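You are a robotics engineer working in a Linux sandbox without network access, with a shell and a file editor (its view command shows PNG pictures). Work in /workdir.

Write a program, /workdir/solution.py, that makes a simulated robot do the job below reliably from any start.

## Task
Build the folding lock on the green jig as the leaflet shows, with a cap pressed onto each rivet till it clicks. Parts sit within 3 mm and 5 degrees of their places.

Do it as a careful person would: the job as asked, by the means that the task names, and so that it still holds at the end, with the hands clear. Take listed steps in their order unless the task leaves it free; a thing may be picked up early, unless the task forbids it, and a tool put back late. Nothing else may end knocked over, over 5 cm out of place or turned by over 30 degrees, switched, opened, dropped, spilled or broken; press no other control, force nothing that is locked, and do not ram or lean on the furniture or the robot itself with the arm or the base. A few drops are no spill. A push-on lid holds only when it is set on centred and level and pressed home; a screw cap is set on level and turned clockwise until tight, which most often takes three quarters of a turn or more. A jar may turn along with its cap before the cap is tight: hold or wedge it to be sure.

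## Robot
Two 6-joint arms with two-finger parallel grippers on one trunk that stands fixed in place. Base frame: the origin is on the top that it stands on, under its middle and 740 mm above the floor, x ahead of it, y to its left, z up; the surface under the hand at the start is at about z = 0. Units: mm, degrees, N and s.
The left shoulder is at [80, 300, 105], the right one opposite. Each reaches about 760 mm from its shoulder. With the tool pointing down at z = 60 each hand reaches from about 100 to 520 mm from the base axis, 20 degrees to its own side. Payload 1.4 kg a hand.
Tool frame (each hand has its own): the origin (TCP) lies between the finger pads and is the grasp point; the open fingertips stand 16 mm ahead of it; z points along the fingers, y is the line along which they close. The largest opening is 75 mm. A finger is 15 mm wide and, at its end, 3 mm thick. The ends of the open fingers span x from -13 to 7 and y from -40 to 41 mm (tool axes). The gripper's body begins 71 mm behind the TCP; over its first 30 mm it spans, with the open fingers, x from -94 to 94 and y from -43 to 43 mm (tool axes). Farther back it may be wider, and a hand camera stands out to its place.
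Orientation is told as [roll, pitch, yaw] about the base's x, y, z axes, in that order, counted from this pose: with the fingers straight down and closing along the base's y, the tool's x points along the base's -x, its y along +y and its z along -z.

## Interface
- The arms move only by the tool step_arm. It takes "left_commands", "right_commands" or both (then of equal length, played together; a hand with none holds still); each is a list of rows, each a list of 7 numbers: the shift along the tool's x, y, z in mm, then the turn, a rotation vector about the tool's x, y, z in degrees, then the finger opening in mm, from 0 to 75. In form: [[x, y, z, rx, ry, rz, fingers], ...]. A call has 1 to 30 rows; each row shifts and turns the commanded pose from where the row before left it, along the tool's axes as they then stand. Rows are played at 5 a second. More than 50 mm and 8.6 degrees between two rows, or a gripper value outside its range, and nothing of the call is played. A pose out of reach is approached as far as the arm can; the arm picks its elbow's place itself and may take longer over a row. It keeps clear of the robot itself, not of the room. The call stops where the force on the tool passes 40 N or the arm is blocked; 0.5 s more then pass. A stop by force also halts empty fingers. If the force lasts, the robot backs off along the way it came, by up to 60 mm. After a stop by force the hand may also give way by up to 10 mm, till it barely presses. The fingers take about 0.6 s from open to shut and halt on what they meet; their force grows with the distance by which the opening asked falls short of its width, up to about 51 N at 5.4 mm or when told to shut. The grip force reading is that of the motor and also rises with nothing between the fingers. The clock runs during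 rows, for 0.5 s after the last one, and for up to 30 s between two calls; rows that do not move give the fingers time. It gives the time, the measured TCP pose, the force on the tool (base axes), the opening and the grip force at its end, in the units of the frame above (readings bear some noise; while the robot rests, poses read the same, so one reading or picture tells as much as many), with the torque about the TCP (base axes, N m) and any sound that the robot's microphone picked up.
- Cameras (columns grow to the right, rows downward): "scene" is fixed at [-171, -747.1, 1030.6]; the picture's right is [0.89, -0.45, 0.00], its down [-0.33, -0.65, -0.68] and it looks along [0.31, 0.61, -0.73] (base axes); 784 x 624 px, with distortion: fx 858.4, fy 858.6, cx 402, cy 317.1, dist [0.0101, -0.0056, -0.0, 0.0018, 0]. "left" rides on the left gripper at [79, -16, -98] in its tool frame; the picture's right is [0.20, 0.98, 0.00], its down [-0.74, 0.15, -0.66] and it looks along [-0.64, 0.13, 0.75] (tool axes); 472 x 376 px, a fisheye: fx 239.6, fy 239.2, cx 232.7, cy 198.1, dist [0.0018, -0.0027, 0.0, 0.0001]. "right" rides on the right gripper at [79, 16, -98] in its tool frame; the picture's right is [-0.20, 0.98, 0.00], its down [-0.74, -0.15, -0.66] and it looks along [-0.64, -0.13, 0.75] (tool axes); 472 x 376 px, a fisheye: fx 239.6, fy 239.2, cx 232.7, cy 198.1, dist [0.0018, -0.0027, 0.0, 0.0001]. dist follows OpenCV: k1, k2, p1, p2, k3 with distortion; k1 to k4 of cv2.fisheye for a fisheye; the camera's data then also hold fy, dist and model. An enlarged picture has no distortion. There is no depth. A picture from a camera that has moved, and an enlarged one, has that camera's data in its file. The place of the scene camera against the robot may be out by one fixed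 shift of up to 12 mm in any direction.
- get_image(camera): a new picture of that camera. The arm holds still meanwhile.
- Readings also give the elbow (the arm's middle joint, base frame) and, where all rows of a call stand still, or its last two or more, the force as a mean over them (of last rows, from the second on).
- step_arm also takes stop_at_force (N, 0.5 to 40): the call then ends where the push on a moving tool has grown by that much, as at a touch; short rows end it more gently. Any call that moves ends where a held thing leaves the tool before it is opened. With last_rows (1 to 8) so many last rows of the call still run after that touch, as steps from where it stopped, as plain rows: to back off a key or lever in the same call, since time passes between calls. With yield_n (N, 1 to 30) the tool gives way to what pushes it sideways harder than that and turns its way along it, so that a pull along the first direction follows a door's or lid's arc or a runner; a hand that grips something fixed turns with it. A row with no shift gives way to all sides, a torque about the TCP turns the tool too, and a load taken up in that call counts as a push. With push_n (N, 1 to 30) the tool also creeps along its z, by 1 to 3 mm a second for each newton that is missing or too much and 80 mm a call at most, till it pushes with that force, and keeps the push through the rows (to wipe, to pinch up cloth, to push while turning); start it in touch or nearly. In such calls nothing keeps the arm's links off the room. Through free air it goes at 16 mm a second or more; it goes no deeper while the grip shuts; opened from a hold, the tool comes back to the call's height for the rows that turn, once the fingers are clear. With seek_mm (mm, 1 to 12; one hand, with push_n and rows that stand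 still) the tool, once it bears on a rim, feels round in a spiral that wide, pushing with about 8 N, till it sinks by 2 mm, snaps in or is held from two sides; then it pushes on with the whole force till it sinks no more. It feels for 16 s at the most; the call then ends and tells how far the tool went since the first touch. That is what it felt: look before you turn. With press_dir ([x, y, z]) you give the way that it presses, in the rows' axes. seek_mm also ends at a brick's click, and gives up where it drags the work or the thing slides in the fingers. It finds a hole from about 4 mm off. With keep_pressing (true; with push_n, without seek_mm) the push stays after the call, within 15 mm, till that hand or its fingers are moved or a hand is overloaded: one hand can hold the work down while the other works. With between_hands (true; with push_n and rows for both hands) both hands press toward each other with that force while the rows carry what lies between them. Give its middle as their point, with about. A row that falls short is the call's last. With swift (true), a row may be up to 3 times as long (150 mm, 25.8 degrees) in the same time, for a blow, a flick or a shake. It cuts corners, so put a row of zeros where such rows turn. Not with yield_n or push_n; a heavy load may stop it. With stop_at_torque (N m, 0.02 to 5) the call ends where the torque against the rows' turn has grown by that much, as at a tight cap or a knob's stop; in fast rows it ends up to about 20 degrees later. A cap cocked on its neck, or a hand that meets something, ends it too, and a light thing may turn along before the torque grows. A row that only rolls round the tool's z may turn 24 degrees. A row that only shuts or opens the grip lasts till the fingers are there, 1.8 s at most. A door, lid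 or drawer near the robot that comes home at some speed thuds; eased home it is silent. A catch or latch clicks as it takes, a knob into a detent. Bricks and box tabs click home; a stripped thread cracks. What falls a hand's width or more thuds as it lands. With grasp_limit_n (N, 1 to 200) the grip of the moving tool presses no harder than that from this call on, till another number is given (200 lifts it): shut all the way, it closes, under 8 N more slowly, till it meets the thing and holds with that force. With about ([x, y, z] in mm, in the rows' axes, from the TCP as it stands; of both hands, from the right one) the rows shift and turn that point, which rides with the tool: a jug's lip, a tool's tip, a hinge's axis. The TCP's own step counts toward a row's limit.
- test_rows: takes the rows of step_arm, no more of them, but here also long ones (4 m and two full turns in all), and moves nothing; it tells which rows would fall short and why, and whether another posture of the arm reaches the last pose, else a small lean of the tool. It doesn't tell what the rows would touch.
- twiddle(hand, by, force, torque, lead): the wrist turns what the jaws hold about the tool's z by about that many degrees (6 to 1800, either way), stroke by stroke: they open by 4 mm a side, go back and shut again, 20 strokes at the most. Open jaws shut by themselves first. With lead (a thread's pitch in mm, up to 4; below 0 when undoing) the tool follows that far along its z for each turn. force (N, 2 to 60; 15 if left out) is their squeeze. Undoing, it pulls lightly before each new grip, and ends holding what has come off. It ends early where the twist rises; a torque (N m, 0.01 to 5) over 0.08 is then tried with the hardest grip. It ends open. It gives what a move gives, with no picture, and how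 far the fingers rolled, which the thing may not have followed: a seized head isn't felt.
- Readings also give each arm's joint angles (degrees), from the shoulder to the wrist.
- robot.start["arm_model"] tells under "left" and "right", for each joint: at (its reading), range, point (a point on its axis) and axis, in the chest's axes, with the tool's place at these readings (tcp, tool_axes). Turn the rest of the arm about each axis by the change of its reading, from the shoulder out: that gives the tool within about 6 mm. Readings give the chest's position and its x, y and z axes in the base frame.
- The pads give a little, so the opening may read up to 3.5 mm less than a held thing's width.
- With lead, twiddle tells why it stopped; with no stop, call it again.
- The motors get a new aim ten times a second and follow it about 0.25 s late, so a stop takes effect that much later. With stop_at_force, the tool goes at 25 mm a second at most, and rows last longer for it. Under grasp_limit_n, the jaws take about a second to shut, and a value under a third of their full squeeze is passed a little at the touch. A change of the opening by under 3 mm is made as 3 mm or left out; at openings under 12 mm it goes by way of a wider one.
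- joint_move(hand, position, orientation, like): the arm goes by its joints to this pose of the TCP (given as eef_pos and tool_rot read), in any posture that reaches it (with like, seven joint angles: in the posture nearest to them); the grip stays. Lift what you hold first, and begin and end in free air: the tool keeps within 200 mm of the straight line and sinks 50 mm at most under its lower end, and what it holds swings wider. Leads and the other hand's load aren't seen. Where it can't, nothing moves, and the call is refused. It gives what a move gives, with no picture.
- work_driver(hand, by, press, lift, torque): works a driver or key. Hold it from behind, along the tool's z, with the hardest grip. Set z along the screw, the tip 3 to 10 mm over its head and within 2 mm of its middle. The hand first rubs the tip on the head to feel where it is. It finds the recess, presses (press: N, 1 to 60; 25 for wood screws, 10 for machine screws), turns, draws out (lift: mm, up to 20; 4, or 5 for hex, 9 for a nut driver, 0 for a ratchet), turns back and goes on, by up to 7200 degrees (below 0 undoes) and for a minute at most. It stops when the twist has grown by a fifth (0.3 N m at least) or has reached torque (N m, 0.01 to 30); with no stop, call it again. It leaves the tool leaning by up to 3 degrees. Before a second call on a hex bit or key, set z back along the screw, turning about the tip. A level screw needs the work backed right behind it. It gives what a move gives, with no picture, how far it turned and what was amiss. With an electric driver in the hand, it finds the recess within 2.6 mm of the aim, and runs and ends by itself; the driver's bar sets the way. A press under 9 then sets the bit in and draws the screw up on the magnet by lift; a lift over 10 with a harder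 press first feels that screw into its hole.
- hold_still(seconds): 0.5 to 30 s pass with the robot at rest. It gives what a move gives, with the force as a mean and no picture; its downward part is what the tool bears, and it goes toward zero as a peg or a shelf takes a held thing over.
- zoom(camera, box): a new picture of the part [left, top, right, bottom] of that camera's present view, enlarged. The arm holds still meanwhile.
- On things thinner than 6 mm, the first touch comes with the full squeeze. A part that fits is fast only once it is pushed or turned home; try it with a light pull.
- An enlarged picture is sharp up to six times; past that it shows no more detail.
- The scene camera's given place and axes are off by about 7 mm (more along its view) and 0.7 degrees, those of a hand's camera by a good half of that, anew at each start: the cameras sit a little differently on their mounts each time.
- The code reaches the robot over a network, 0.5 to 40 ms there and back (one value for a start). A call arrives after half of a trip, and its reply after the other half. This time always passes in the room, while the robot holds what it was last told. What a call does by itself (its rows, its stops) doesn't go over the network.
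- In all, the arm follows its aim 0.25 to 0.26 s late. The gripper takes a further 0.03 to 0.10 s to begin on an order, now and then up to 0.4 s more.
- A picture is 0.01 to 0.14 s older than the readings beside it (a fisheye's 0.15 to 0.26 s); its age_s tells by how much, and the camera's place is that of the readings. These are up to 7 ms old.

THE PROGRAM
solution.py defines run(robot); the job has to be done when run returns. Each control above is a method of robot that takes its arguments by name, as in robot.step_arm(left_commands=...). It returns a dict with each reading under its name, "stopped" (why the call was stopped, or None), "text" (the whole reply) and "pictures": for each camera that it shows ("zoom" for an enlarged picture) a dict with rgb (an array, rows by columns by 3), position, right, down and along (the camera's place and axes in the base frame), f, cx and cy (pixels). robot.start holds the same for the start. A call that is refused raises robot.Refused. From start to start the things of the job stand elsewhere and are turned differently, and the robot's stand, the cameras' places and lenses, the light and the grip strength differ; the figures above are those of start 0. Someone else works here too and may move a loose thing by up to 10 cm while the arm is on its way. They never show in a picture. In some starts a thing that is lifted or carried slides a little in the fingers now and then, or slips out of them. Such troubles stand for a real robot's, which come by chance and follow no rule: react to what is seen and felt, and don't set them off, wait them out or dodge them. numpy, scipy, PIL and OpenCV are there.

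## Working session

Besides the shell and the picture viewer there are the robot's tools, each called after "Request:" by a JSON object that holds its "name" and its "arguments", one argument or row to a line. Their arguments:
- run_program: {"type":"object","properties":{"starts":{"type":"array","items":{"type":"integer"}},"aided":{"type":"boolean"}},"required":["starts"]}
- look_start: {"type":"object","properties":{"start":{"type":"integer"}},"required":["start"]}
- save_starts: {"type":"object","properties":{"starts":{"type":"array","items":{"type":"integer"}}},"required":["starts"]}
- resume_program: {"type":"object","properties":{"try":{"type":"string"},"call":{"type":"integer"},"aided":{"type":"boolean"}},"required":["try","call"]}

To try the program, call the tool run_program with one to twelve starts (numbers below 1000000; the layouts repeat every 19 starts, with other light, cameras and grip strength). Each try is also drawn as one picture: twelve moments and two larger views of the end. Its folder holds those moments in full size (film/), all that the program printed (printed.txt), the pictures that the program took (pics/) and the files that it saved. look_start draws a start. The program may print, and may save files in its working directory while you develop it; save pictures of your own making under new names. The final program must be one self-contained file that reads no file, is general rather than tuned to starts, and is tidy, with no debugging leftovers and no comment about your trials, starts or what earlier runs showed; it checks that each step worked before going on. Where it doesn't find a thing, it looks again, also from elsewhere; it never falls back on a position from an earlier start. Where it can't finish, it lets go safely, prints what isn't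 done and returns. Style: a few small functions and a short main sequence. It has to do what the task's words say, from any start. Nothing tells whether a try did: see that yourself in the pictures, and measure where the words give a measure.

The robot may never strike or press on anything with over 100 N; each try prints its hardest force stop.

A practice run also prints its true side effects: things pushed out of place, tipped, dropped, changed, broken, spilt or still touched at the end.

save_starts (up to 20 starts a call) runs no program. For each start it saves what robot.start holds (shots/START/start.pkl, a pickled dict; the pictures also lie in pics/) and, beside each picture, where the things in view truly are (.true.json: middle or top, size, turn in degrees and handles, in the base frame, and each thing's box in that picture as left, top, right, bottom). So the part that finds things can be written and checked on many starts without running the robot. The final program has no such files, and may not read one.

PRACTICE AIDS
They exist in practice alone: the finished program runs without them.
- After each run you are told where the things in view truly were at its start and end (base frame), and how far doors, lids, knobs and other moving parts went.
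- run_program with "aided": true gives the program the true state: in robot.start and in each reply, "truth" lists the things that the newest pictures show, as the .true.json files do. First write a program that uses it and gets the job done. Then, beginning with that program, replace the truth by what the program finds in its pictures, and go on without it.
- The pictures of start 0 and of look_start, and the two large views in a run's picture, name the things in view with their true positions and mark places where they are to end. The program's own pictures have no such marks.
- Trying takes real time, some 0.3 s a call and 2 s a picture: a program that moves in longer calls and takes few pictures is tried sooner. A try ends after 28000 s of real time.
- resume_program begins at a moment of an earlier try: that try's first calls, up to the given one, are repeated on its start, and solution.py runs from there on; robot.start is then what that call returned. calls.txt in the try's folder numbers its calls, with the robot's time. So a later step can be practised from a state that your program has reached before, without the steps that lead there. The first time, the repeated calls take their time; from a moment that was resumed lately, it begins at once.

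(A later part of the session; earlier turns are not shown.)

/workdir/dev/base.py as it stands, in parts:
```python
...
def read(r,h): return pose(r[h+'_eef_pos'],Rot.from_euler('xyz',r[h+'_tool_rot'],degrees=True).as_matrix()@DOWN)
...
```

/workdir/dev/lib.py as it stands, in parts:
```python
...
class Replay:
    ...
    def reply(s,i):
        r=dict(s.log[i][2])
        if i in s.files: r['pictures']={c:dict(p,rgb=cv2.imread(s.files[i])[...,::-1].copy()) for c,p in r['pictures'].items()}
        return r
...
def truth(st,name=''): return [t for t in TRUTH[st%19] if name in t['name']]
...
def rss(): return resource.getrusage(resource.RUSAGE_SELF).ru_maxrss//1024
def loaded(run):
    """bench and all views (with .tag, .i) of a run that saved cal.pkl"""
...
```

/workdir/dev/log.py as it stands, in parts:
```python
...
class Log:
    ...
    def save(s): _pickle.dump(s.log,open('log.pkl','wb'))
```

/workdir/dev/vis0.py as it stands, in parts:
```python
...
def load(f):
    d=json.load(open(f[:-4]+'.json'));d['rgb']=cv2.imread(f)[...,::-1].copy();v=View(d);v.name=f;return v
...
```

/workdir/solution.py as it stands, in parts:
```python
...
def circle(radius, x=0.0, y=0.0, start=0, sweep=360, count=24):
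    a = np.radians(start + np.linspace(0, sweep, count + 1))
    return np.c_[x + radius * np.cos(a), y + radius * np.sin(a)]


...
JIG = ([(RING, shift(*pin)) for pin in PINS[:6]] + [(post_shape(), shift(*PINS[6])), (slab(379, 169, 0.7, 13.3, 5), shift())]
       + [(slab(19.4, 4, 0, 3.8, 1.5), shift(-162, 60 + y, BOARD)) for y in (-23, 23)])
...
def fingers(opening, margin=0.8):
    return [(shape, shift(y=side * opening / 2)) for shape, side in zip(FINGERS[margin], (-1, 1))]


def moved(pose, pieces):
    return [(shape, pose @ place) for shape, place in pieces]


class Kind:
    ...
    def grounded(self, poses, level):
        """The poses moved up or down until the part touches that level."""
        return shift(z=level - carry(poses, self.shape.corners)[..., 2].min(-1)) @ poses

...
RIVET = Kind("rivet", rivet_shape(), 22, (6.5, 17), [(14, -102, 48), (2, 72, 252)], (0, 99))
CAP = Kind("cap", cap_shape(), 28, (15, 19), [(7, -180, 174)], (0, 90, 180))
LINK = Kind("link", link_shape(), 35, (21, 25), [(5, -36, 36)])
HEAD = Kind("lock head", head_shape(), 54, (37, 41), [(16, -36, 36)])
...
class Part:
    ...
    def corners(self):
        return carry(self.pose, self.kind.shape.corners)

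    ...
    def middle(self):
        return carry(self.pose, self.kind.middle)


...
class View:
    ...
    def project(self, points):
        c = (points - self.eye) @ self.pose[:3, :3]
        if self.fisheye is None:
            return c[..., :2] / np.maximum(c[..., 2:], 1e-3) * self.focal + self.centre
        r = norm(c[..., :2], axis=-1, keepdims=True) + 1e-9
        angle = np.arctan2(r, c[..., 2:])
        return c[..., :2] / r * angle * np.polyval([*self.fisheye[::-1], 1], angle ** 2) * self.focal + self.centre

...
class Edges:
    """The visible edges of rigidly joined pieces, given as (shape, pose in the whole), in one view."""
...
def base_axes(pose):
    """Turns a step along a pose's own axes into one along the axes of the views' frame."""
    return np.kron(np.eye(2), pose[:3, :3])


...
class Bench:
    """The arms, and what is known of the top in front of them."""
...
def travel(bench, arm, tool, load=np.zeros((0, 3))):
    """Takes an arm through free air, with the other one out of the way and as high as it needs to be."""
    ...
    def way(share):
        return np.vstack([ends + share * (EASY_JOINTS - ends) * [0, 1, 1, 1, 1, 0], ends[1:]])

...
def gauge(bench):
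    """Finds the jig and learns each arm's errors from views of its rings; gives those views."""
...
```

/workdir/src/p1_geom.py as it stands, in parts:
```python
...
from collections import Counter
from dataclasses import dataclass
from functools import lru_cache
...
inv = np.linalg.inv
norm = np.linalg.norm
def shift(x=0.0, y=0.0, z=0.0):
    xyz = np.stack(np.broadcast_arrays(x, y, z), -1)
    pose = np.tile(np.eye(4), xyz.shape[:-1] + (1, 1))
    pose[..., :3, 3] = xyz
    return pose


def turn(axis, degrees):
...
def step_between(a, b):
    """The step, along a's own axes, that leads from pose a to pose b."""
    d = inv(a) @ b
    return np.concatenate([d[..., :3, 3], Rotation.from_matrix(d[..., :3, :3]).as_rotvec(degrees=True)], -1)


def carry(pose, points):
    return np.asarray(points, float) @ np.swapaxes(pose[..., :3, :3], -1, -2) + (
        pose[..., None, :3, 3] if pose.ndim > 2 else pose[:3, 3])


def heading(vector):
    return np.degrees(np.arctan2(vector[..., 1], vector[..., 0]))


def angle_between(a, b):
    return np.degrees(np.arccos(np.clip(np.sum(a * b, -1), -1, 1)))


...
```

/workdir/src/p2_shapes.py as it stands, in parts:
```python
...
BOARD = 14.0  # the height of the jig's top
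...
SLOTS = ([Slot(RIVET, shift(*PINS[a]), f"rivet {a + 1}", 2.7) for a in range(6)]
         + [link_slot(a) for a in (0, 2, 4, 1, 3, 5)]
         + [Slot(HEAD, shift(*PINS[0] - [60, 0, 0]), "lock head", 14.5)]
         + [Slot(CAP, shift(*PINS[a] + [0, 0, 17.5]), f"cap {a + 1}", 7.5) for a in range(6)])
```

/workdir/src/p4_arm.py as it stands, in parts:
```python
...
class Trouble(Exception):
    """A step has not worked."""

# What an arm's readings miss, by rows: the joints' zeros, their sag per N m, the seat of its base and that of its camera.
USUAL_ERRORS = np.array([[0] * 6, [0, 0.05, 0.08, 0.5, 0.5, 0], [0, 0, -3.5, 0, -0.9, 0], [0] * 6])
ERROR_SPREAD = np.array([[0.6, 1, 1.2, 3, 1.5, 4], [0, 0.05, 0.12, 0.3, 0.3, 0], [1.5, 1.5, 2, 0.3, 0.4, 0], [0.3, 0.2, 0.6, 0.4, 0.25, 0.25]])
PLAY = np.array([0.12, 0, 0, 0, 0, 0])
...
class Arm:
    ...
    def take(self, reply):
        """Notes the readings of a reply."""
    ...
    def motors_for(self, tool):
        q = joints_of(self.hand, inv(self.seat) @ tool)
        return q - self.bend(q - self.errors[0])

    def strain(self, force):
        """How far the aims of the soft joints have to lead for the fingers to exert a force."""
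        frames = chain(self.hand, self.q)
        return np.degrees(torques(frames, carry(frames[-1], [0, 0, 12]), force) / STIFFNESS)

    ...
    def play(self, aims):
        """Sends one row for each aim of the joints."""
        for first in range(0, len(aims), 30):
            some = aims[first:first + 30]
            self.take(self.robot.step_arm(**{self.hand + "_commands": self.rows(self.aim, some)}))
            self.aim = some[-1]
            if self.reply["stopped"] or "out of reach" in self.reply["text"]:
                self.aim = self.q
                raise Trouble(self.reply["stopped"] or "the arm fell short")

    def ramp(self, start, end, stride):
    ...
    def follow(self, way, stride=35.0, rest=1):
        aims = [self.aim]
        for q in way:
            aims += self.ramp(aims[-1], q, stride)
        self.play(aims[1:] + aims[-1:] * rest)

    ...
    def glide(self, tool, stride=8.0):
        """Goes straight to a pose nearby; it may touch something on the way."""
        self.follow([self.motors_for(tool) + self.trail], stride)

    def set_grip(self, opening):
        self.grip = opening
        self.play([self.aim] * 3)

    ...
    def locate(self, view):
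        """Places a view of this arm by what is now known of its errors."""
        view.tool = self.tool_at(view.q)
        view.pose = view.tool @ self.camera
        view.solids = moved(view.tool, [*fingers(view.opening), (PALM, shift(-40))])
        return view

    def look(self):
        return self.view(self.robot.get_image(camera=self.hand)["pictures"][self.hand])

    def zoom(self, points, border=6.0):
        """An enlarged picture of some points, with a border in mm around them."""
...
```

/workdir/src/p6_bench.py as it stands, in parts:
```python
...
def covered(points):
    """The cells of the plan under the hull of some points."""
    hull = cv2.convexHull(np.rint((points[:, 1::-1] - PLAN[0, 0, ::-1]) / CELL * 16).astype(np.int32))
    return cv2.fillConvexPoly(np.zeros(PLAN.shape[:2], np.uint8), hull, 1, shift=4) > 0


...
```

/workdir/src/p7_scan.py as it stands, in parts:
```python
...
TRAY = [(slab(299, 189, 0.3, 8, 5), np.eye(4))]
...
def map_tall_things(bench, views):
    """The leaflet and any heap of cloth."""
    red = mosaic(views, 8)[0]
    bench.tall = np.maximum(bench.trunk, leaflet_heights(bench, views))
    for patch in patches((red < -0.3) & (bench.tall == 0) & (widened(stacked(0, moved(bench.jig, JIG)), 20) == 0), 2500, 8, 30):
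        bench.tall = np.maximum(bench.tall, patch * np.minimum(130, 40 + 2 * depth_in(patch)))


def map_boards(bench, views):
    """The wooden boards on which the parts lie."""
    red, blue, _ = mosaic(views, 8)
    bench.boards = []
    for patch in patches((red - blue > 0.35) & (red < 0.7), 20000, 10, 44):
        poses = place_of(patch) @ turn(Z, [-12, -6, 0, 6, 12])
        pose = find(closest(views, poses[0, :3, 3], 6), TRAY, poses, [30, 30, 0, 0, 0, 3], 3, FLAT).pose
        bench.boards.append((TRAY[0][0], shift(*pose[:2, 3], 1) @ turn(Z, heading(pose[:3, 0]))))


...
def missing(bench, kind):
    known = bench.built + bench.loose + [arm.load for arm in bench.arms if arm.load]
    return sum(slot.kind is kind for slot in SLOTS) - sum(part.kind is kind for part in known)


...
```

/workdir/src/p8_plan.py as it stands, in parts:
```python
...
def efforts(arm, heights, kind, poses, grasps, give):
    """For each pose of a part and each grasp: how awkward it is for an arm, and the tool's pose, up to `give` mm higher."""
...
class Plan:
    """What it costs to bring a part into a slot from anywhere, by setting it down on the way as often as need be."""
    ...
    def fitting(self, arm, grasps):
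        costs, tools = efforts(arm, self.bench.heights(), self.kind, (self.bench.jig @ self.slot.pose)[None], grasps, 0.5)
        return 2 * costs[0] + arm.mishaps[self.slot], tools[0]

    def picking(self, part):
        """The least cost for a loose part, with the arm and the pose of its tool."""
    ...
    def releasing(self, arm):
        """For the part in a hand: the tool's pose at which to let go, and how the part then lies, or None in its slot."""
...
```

```bash
cd /workdir; python3 - <<'E'
def sub(f,a,b,n=1):
    s=open(f).read();assert a in s,(f,a);open(f,'w').write(s.replace(a,b,n))
sub('src/p7_scan.py','(red - blue > 0.35)','(red - blue > 0.28)')
sub('src/p4_arm.py','''                self.aim = self.q
                raise Trouble(self.reply["stopped"] or "the arm fell short")
''','''                reason = self.reply["stopped"] or "the arm fell short"
                self.take(self.robot.hold_still(seconds=1))
                self.aim, self.trail = self.q, np.zeros(6)
                raise Trouble(reason)
''')
sub('src/p4_arm.py','''

# What an arm's''','''

class Lost(Trouble):
    """A part is not where it was thought to be."""


# What an arm's''')
sub('src/p1_geom.py','from dataclasses','from copy import copy\nfrom dataclasses')
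E
cat > src/p9_work.py <<'E'
# ---------------------------------------------------------------- handling the parts

def differs(a, b, mm, degrees):
    step = step_between(a, b)
    return norm(step[:3]) > mm or norm(step[3:]) > degrees


def examine(bench, arm, part):
    """Takes a close look at how a loose part lies."""
    place = shift(*part.middle[:2]) @ turn(Z, heading(part.pose[:3, 1]) - 90)
    fit = recognise(bench, [arm.zoom(part.corners, 14)], part.kind, place, 12)
    if fit.match < 0.29:
        raise Lost(f"a {part.kind.name} is no longer where it was")
    part.pose = fit.pose


def check_grip(arm):
    low, high = arm.load.kind.widths
    if not low < arm.opening < high:
        name, arm.load = arm.load.kind.name, None
        raise Lost(f"the {name} is not between the fingers")


def measure_hold(arm, views):
    """Finds how the part sits in the fingers."""
    check_grip(arm)
    views = [copy(view) for view in views]
    for view in views:
        view.pose, view.solids = arm.camera, fingers(view.opening)
    fit = find(views, arm.load.kind.pieces, [arm.load.pose], [6, 0, 6, 0, 12, 0], 1.0, [3, 0.5, 3, 1, 6, 1])
    arm.load.pose = fit.pose
    return fit


def look_at_load(arm):
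    return measure_hold(arm, [arm.zoom(carry(arm.tool, arm.load.corners), 9)])


def pick(bench, arm, part, tool):
    """Picks a part up, unless it turns out to lie differently."""
    arm.grip, before = part.kind.opening, part.pose
    travel(bench, arm, shift(z=HOVER) @ tool)
    examine(bench, arm, part)
    if differs(before, part.pose, 7, 7):
        return
    hold = inv(tool) @ before
    tool, hold[1, 3] = part.pose @ inv(hold), 0
    arm.approach(shift(z=part.corners[:, 2].max() + 18 - tool[2, 3]) @ tool, 1.0)
    arm.glide(tool)
    arm.set_grip(0)
    bench.loose.remove(part)
    arm.load = Part(part.kind, hold)
    check_grip(arm)
    arm.glide(shift(z=HOVER) @ tool, 15)
    look_at_load(arm)


def let_go(arm):
    """Opens the fingers and lifts them; gives the part as it was left."""
    part, tool = Part(arm.load.kind, arm.tool @ arm.load.pose), arm.tool
    arm.load = None
    arm.set_grip(part.kind.opening)
    arm.glide(shift(z=HOVER) @ tool, 15)
    return part


def set_down(bench, arm, tool, place):
    """Sets the part on the bare top, unless it has slid in the fingers on the way."""
    before = arm.load.pose
    travel(bench, arm, shift(z=HOVER) @ tool)
    look_at_load(arm)
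    if differs(before, arm.load.pose, 2.5, 5):
        return
    tool = shift(z=max(0, -carry(tool, arm.load.corners)[:, 2].min())) @ tool
    arm.approach(shift(z=8) @ tool, 1.5)
    arm.glide(tool, 4)
    bench.loose.append(Part(let_go(arm).kind, place))


def sight_jig(bench, arm, views, jig):
    """Where the jig is from this arm's present pose."""
    marks = JIG + [slot.piece for slot in bench.built if slot.kind.round]
    cover = moved(jig, [slot.piece for slot in bench.built if not slot.kind.round])
    cover += moved(arm.tool, [arm.load.piece]) if arm.load else []
    fit = find(views, marks, [jig], [6, 6, 3, 0, 0, 0], 1.5, [3, 3, 2, 0.6, 0.6, 0.6], cover)
    if fit.match < 0.3:
        raise Lost("the jig is no longer where it was")
    return fit.pose


def line_up(bench, arm, slot, goal):
    """Holds the part just over its ring or rivet; gives the jig's pose and that of the tool with the part home."""
    jig = bench.jig
    for _ in range(5):
        views = [arm.look(), arm.zoom(np.vstack([carry(arm.tool, arm.load.corners), carry(jig, slot.corners)]), 10)]
        measure_hold(arm, views[1:])
        jig = sight_jig(bench, arm, views, jig)
        tool = jig @ goal @ inv(arm.load.pose)
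        above = shift(z=slot.entry + 3) @ tool
        if not differs(above @ arm.load.pose, arm.tool @ arm.load.pose, 0.6, 0.7):
            break
        arm.approach(above, 0.3)
    return jig, tool


def push(arm, tool, force):
    """Presses down at a pose with some force; gives by how much the tool stays above it."""
    aim = arm.motors_for(tool) + arm.trail
    arm.follow([aim + arm.strain([0, 0, -force])], 8)
    return arm.tool[2, 3] - tool[2, 3]


def press_home(arm, tool):
    for force in (12, 18, 24, 30, 36):
        push(arm, tool, force)
        if "click" in arm.reply["text"]:
            return True
    return False


def build_in(bench, arm, slot, tool):
    goal = inv(bench.jig) @ tool @ arm.load.pose
    goal[:3, 3] = slot.pose[:3, 3]
    travel(bench, arm, shift(z=HOVER) @ tool)
    for _ in range(3):
        jig, tool = line_up(bench, arm, slot, goal)
        arm.glide(tool, 4)
        gap = push(arm, tool, 3)
        home = gap < 6 and press_home(arm, tool) if slot.kind is CAP else gap < min(3, slot.entry / 2)
        if home:
            break
        arm.approach(shift(z=slot.entry + 3) @ tool, 1)
    else:
        raise Trouble(f"{slot.name} does not go in")
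    arm.glide(tool)
    part = let_go(arm)
    check_seat(bench, arm, slot, part, jig)


def check_seat(bench, arm, slot, part, jig):
    views = [arm.look(), arm.zoom(part.corners, 10)]
    jig = sight_jig(bench, arm, views, jig)
    fit = find(views[1:], part.kind.pieces, [part.pose], [4, 4, 4, 0, 0, 0], 1.0, [2, 2, 2, 2, 2, 2])
    bench.built.append(slot)
    return fit, jig


def back_off(bench):
    """Lifts the working hand after a mishap."""
    for arm in bench.arms:
        if not arm.parked:
            if not arm.load:
                arm.set_grip(max(arm.grip, min(75, arm.opening + 12)))
            arm.glide(shift(z=max(0, 75 - arm.tool[2, 3])) @ arm.tool)
            if arm.load:
                check_grip(arm)


def fill(bench, slot):
    """Brings a part into a slot, from hand to hand where need be."""
    plan = Plan(bench, slot)
    for _ in range(12):
        arm = next((arm for arm in bench.arms if arm.load), None)
        if arm is None:
            options = [(*plan.picking(part), part) for part in bench.loose if part.kind is slot.kind]
            cost, arm, tool, part = min(options, key=lambda option: option[0], default=(np.inf, None, None, None))
            if np.isinf(cost):
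                raise Lost(f"there is no {slot.kind.name} within reach")
            pick(bench, arm, part, tool)
            continue
        tool, place = plan.releasing(arm)
        if place is None:
            return build_in(bench, arm, slot, tool)
        set_down(bench, arm, tool, place)
    raise Trouble(f"no {slot.kind.name} came nearer to its place")


def survey(bench):
    views = gauge(bench)
    map_tall_things(bench, [view.arm.locate(view) for view in views])


def work(bench, mishaps=8):
    lost = not bench.loose
    while len(bench.built) < len(SLOTS) and mishaps > 0:
        try:
            if lost:
                scan(bench)
            lost = False
            fill(bench, next(slot for slot in SLOTS if slot not in bench.built))
        except Trouble as trouble:
            print("Trouble:", trouble)
            mishaps -= 1
            lost = isinstance(trouble, Lost)
            try:
                back_off(bench)
            except Lost:
                lost = True


E
cat > dev/dbg.py <<'E'
import os as _os, time as _time
_K={k.name:k for k in (RIVET,CAP,LINK,HEAD)};_R={'n':0,'base':0,'t0':_time.time()}
def calls(b): return _R['base']+len(b.robot.log)-1
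def say(*a): print('[%d]'%(_R['base']+len(_R['robot'].log)-1),*a,flush=True)
def save_state(b,what):
    s=dict(arms=[{k:getattr(a,k) for k in('errors','tint','lens','lag','aim','trail','grip','parked','mount')}|{'load':a.load and (a.load.kind.name,a.load.pose)} for a in b.arms],
      jig=b.jig,boards=[p for _,p in b.boards],built=[SLOTS.index(x) for x in b.built],loose=[(p.kind.name,p.pose) for p in b.loose],tall=b.tall.astype(np.float16),random=b.random)
    if _os.path.exists('states.pkl') or True:
        _R.setdefault('states',{})[calls(b)]=_pickle.dumps({**s,'tall':None,'arms':[{**a,'lens':None} for a in s['arms']]})
        _pickle.dump((_R['states'],s['tall'],[a['lens'] for a in s['arms']]),open('states.pkl','wb'))
def load_state(robot,run,call):
    states,tall,lenses=_pickle.load(open(f'/workdir/runs/{run}/states.pkl','rb'));s=_pickle.loads(states[call])
    robot.start=dict(robot.start,pictures={'right':lenses[0],'left':lenses[1]});b=Bench(robot)
    for a,d,l in zip(b.arms,s['arms'],lenses):
        a.__dict__.update(d);a.lens=l;a.load=d['load'] and Part(_K[d['load'][0]],d['load'][1])
    b.jig,b.tall,b.random=s['jig'],tall.astype(np.float32),s['random'];b.boards=[(TRAY[0][0],p) for p in s['boards']]
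    b.built=[SLOTS[i] for i in s['built']];b.loose=[Part(_K[k],p) for k,p in s['loose']];_R['base']=call
    return b
def _shot(name,view,items,text=''):
    im=view.rgb[...,::-1].astype(np.float32);im=np.clip(im*min(3,230/np.percentile(im,99)),0,255).astype(np.uint8).copy()
    for (pieces,pose,around),col in zip(items,[(0,255,255),(255,0,255),(255,255,0)]):
        e=Edges(view,pieces,pose,around)
        for u in view.project(carry(pose,e.points)): cv2.circle(im,tuple(int(x) for x in np.rint(u*8)),6,col,-1,cv2.LINE_AA,3)
    n=_R['base']+len(_R['robot'].log)-1;cv2.putText(im,'%d %s %s'%(n,name,text),(4,16),0,.55,(255,255,255),2)
    _os.makedirs('dbg',exist_ok=True);cv2.imwrite('dbg/%04d_%s.jpg'%(n,name),im)
def _ypr(t): return np.array([heading(-t[:3,0]),np.degrees(np.arcsin(t[2,0])),np.degrees(np.arcsin(t[2,1]))]).round()
_find=find
def find(views,pieces,poses,*a,**k):
    f=_find(views,pieces,poses,*a,**k);_R['last']=(views,pieces,f,a[3] if len(a)>3 else k.get('around',()));return f
_recognise=recognise
def recognise(bench,views,kind,place,reach):
    f=_recognise(bench,views,kind,place,reach);_R['rec']=(views,f);return f
_examine=examine
def examine(bench,arm,part):
    before=part.pose
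    try: _examine(bench,arm,part)
    finally:
        v,f=_R['rec'];say('  examine %.2f'%f.match,step_between(before,f.pose));_shot('exam',v[0],[(part.kind.pieces,f.pose,())],'%.2f'%f.match)
_measure_hold=measure_hold
def measure_hold(arm,views):
    before=arm.load.pose;r=_measure_hold(arm,views);v,p,f,_=_R['last']
    say('  hold %.2f w%.1f'%(f.match,arm.opening),step_between(before,f.pose)@base_axes(before).T);_shot('hold',v[-1],[(p,f.pose,())],'%.2f'%f.match);return r
_sight_jig=sight_jig
def sight_jig(bench,arm,views,jig):
    try: return _sight_jig(bench,arm,views,jig)
    finally:
        v,p,f,around=_R['last'];say('  jig %.2f'%f.match,'at tool',carry(f.pose@inv(jig),arm.tool[:3,3])-arm.tool[:3,3],step_between(jig,f.pose)[3:])
        _shot('jigw',v[0],[(p,f.pose,around)],'%.2f'%f.match);_shot('jigz',v[-1],[(p,f.pose,around)])
_pick=pick
def pick(bench,arm,part,tool):
    save_state(bench,'pick');say('pick',arm.hand,part.kind.name,part.middle,'tilt %.0f'%angle_between(part.pose[:3,2],np.array([0,0,1])),'ypr',_ypr(tool));_pick(bench,arm,part,tool)
_set_down=set_down
def set_down(bench,arm,tool,place):
    save_state(bench,'down');say('down',arm.hand,place[:3,3],'tilt %.0f'%angle_between(place[:3,2],np.array([0,0,1])),'ypr',_ypr(tool));_set_down(bench,arm,tool,place)
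_build_in=build_in
def build_in(bench,arm,slot,tool):
    save_state(bench,'build');say('BUILD',arm.hand,slot.name,'ypr',_ypr(tool),'t=%.0f real %.0f'%(arm.reply['t'],_time.time()-_R['t0']));_build_in(bench,arm,slot,tool)
_approach=Arm.approach
def approach(self,tool,tol):
    n=len(self.robot.log);_approach(self,tool,tol);say('  approach x%d'%(len(self.robot.log)-n),step_between(tool,self.tool)@base_axes(tool).T)
Arm.approach=approach
_push=push
def push(arm,tool,force):
    g=_push(arm,tool,force);t=arm.reply['text']
    say('  push %d: gap %.1f'%(force,g),(arm.tool-tool)[:2,3],arm.reply[arm.hand+'_contact_force'],[l for l in t.split('\n') if 'sound' in l or 'click' in l or 'hear' in l]);return g
_check_seat=check_seat
def check_seat(bench,arm,slot,part,jig):
    f,j=_check_seat(bench,arm,slot,part,jig);v=_R['last'][0];p=inv(j)@f.pose
    say('  seat %.2f'%f.match,p[:3,3]-slot.pose[:3,3],'tilt %.1f yaw %.1f'%(angle_between(p[:3,2],np.array([0,0,1])),0 if slot.kind.round else step_between(slot.pose,p)[5]));_shot('seat',v[-1],[(part.kind.pieces,f.pose,())],'%.2f'%f.match)
_scan=scan
def scan(bench):
    save_state(bench,'scan');_scan(bench);say('scan missing',[missing(bench,k) for k in _K.values()],'real %.0f'%(_time.time()-_R['t0']))
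def run(robot):
    robot=_R['robot']=Log(robot)
    try:
        if RESUME: bench=load_state(robot,*RESUME)
        else: bench=Bench(robot);survey(bench)
        work(bench,MISHAPS)
        say('built',len(bench.built))
    finally: robot.save()
E
cat > build.sh <<'E'
#!/bin/bash
# build.sh [run call] : development build
cd /workdir
R=None; [ -n "$1" ] && R="('$1',$2)"
(cat src/p*.py dev/log.py; echo "RESUME=$R;MISHAPS=${MISHAPS:-3}"; cat dev/dbg.py; [ -n "$EXTRA" ] && echo "$EXTRA") > solution.py; python3 -c "import solution"
E
chmod +x build.sh; ./build.sh
cat > dev/s21.py <<'E'
exec(open('dev/lib.py').read())
K={k.name:k for k in (RIVET,CAP,LINK,HEAD)}
def ypr(t): return '%.0f/%.0f/%.0f'%(heading(-t[:3,0]),np.degrees(np.arcsin(t[2,0])),np.degrees(np.arcsin(t[2,1])))
for st in map(int,sys.argv[1:]):
    b,views=loaded(f'runs/015_start{st}');w=pickle.load(open(f'tmp/world{st}.pkl','rb'));b.tall=w['tall'];map_boards(b,views[:34]);del views
    b.loose=[Part(K[k],p) for k,p in w['loose'] if k!='rivet']
    b.loose+=[Part(K[k],p) for k,p in w['loose'] if k=='rivet']
    for t in truth(st,'steel'):
        c=carry(b.W,t['centre'])
        if min(norm(p.middle[:2]-c[:2]) for p in b.loose)>10: b.loose.append(Part(RIVET,shift(*c[:2])@turn(Z,t['yaw'])@RIVET.grounded(RIVET.rests[int(t['tilt']>50)],max(0,t['foot_top_z'][0]))))
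    for slot in SLOTS:
        t0=time.time();plan=Plan(b,slot);out='%d %s (%.1fs %d)'%(st,slot.name,time.time()-t0,len(plan.places))
        for n in range(5):
            o=[(*plan.picking(p),p) for p in b.loose if p.kind is slot.kind];c,arm,tool,part=min(o,key=lambda o:o[0])
            out+=' | %.1f %s t%.0f %s'%(c,arm.hand[0],angle_between(part.pose[:3,2],np.array([0,0,1])),ypr(tool))
            if np.isinf(c): break
            b.loose.remove(part);arm.load=Part(part.kind,inv(tool)@part.pose);tool,place=plan.releasing(arm);arm.load=None
            out+=' -> %s'%ypr(tool)
            if place is None: break
            out+=' @%.0f,%.0f'%tuple(place[:2,3]);b.loose.append(Part(slot.kind,place))
        b.built.append(slot);print(out,'%.1fs'%(time.time()-t0))
print(rss())
E
export OMP_NUM_THREADS=1 OPENBLAS_NUM_THREADS=1; python3 dev/s21.py 44 > tmp/a.txt 2>&1 & python3 dev/s21.py 54 > tmp/b.txt 2>&1; wait; cat tmp/a.txt tmp/b.txt
```

```text
44 rivet 1 (1.6s 257) | 2.3 r t1 105/5/-0 -> 165/6/0 @190,-10 | 0.3 l t0 45/6/0 -> 103/6/0 2.1s
44 rivet 2 (1.6s 249) | 2.2 r t1 105/5/0 -> -30/6/-0 @170,20 | 0.2 l t0 45/6/0 -> 88/6/0 2.0s
44 rivet 3 (1.5s 260) | 2.6 r t1 -75/6/-1 -> -30/6/-0 @160,30 | 0.5 l t0 45/12/0 -> 88/12/0 1.9s
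44 rivet 4 (1.6s 257) | 10.1 r t99 -39/-9/0 -> -0/-3/0 @172,-120 | 7.7 r t99 180/39/0 -> 60/-42/0 @230,70 | 0.2 l t0 60/6/0 -> 73/6/0 2.2s
44 rivet 5 (1.6s 260) | 12.9 r t98 83/-4/0 -> 60/-3/-0 @164,19 | 8.7 l t99 60/39/0 -> -30/-42/0 @170,30 | 1.2 l t0 45/12/0 -> 88/12/0 2.1s
44 rivet 6 (1.6s 260) | inf r t99 158/-3/0 1.6s
44 link 1 (0.3s 176) | 0.6 l t1 88/-6/-1 -> 16/-6/-0 0.4s
44 link 3 (0.3s 177) | 0.8 l t0 88/-6/-0 -> 16/-6/0 0.4s
44 link 5 (0.2s 138) | 1.4 l t1 88/-12/-1 -> 16/-12/-0 0.3s
44 link 2 (0.2s 151) | 4.2 l t0 -92/0/0 -> -21/-0/0 0.3s
44 link 4 (0.3s 177) | 4.9 l t0 88/-6/0 -> 30/-6/0 @190,70 | 1.8 l t0 -150/-6/0 -> -21/-6/0 0.4s
44 link 6 (0.2s 145) | 7.5 l t2 -93/17/-2 -> 30/18/0 @130,-70 | 2.2 r t0 30/-6/0 -> -21/-6/0 0.3s
44 lock head (0.3s 196) | 4.5 r t7 129/20/6 -> -30/24/0 @130,110 | 1.1 l t0 -30/-0/0 -> 88/-0/0 0.4s
44 cap 1 (2.0s 280) | inf r t1 -178/1/0 2.2s
44 cap 2 (2.0s 280) | inf r t1 -178/1/0 2.2s
44 cap 3 (2.0s 280) | inf r t1 -178/1/0 2.2s
44 cap 4 (2.0s 280) | inf r t1 -178/1/0 2.2s
44 cap 5 (2.0s 280) | inf r t1 -178/1/0 2.2s
44 cap 6 (2.1s 280) | inf r t1 -178/1/0 2.3s
251
54 rivet 1 (1.5s 251) | 0.7 r t0 -135/12/0 -> -64/12/-0 1.8s
54 rivet 2 (1.5s 249) | 0.1 r t0 85/6/0 -> -49/6/-0 1.8s
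54 rivet 3 (1.5s 260) | 0.3 r t0 103/6/-0 -> 146/6/0 1.8s
54 rivet 4 (1.5s 255) | 0.1 r t0 75/6/0 -> -49/6/0 1.7s
54 rivet 5 (1.6s 251) | 0.2 r t0 -118/6/-0 -> -79/6/0 1.8s
54 rivet 6 (1.6s 249) | 12.7 r t99 34/9/0 -> 0/9/0 @162,-150 | 7.6 r t99 180/39/0 -> 45/-42/0 @160,-10 | 0.1 r t0 -30/6/0 -> 146/6/0 2.1s
54 link 1 (0.2s 125) | 0.8 l t2 90/-5/-2 -> 14/-6/0 0.4s
54 link 3 (0.2s 128) | 0.6 l t0 -90/12/0 -> -166/12/-0 0.3s
54 link 5 (0.2s 164) | 2.4 l t2 89/5/-2 -> 30/6/-0 @140,-50 | 0.2 r t0 30/-0/0 -> 14/-0/-0 0.5s
54 link 2 (0.2s 145) | 2.2 l t0 -90/-6/-0 -> -23/-6/0 0.3s
54 link 4 (0.2s 129) | 2.9 l t0 90/-0/-0 -> -120/0/0 @140,-10 | 0.5 r t0 60/-0/0 -> -23/-0/0 0.3s
54 link 6 (0.2s 131) | 4.9 l t1 90/6/1 -> -30/6/0 @120,60 | 0.5 r t0 150/-0/0 -> -23/-0/0 0.3s
54 lock head (0.2s 158) | 4.9 r t7 -53/-26/-6 -> 86/-30/-0 0.3s
54 cap 1 (1.9s 280) | 5.1 r t1 136/17/0 -> -64/18/0 2.2s
54 cap 2 (1.9s 270) | 4.2 r t1 -120/6/0 -> -49/6/0 2.2s
54 cap 3 (2.1s 280) | 4.4 r t0 106/6/0 -> 146/6/0 2.3s
54 cap 4 (2.1s 268) | 4.2 r t1 104/5/0 -> -49/6/0 2.2s
54 cap 5 (2.1s 280) | 4.3 r t1 -107/6/1 -> -79/6/0 2.2s
54 cap 6 (2.0s 274) | 18.4 r t180 -96/-30/0 -> 105/-30/-0 @100,70 | 17.4 l t180 30/36/-0 -> -112/-38/1 @183,15 | 10.6 r t90 60/-36/0 -> -165/36/-0 @100,-90 | 4.2 r t0 15/6/0 -> 146/6/-0 2.6s
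252
```

```bash
cd /workdir; python3 - <<'E'
def sub(f,a,b,n=1):
    s=open(f).read();assert a in s,(f,a);open(f,'w').write(s.replace(a,b,n))
sub('src/p8_plan.py','''        costs, tools = efforts(arm, self.bench.heights(), self.kind, (self.bench.jig @ self.slot.pose)[None], grasps, 0.5)
''','''        goal = Part(self.kind, self.bench.jig @ self.slot.pose)
        heights = np.where(covered(goal.corners), BOARD, self.bench.heights())
        costs, tools = efforts(arm, heights, self.kind, goal.pose[None], grasps, 1)
''')
E
./build.sh
```

```text
(no output)
```

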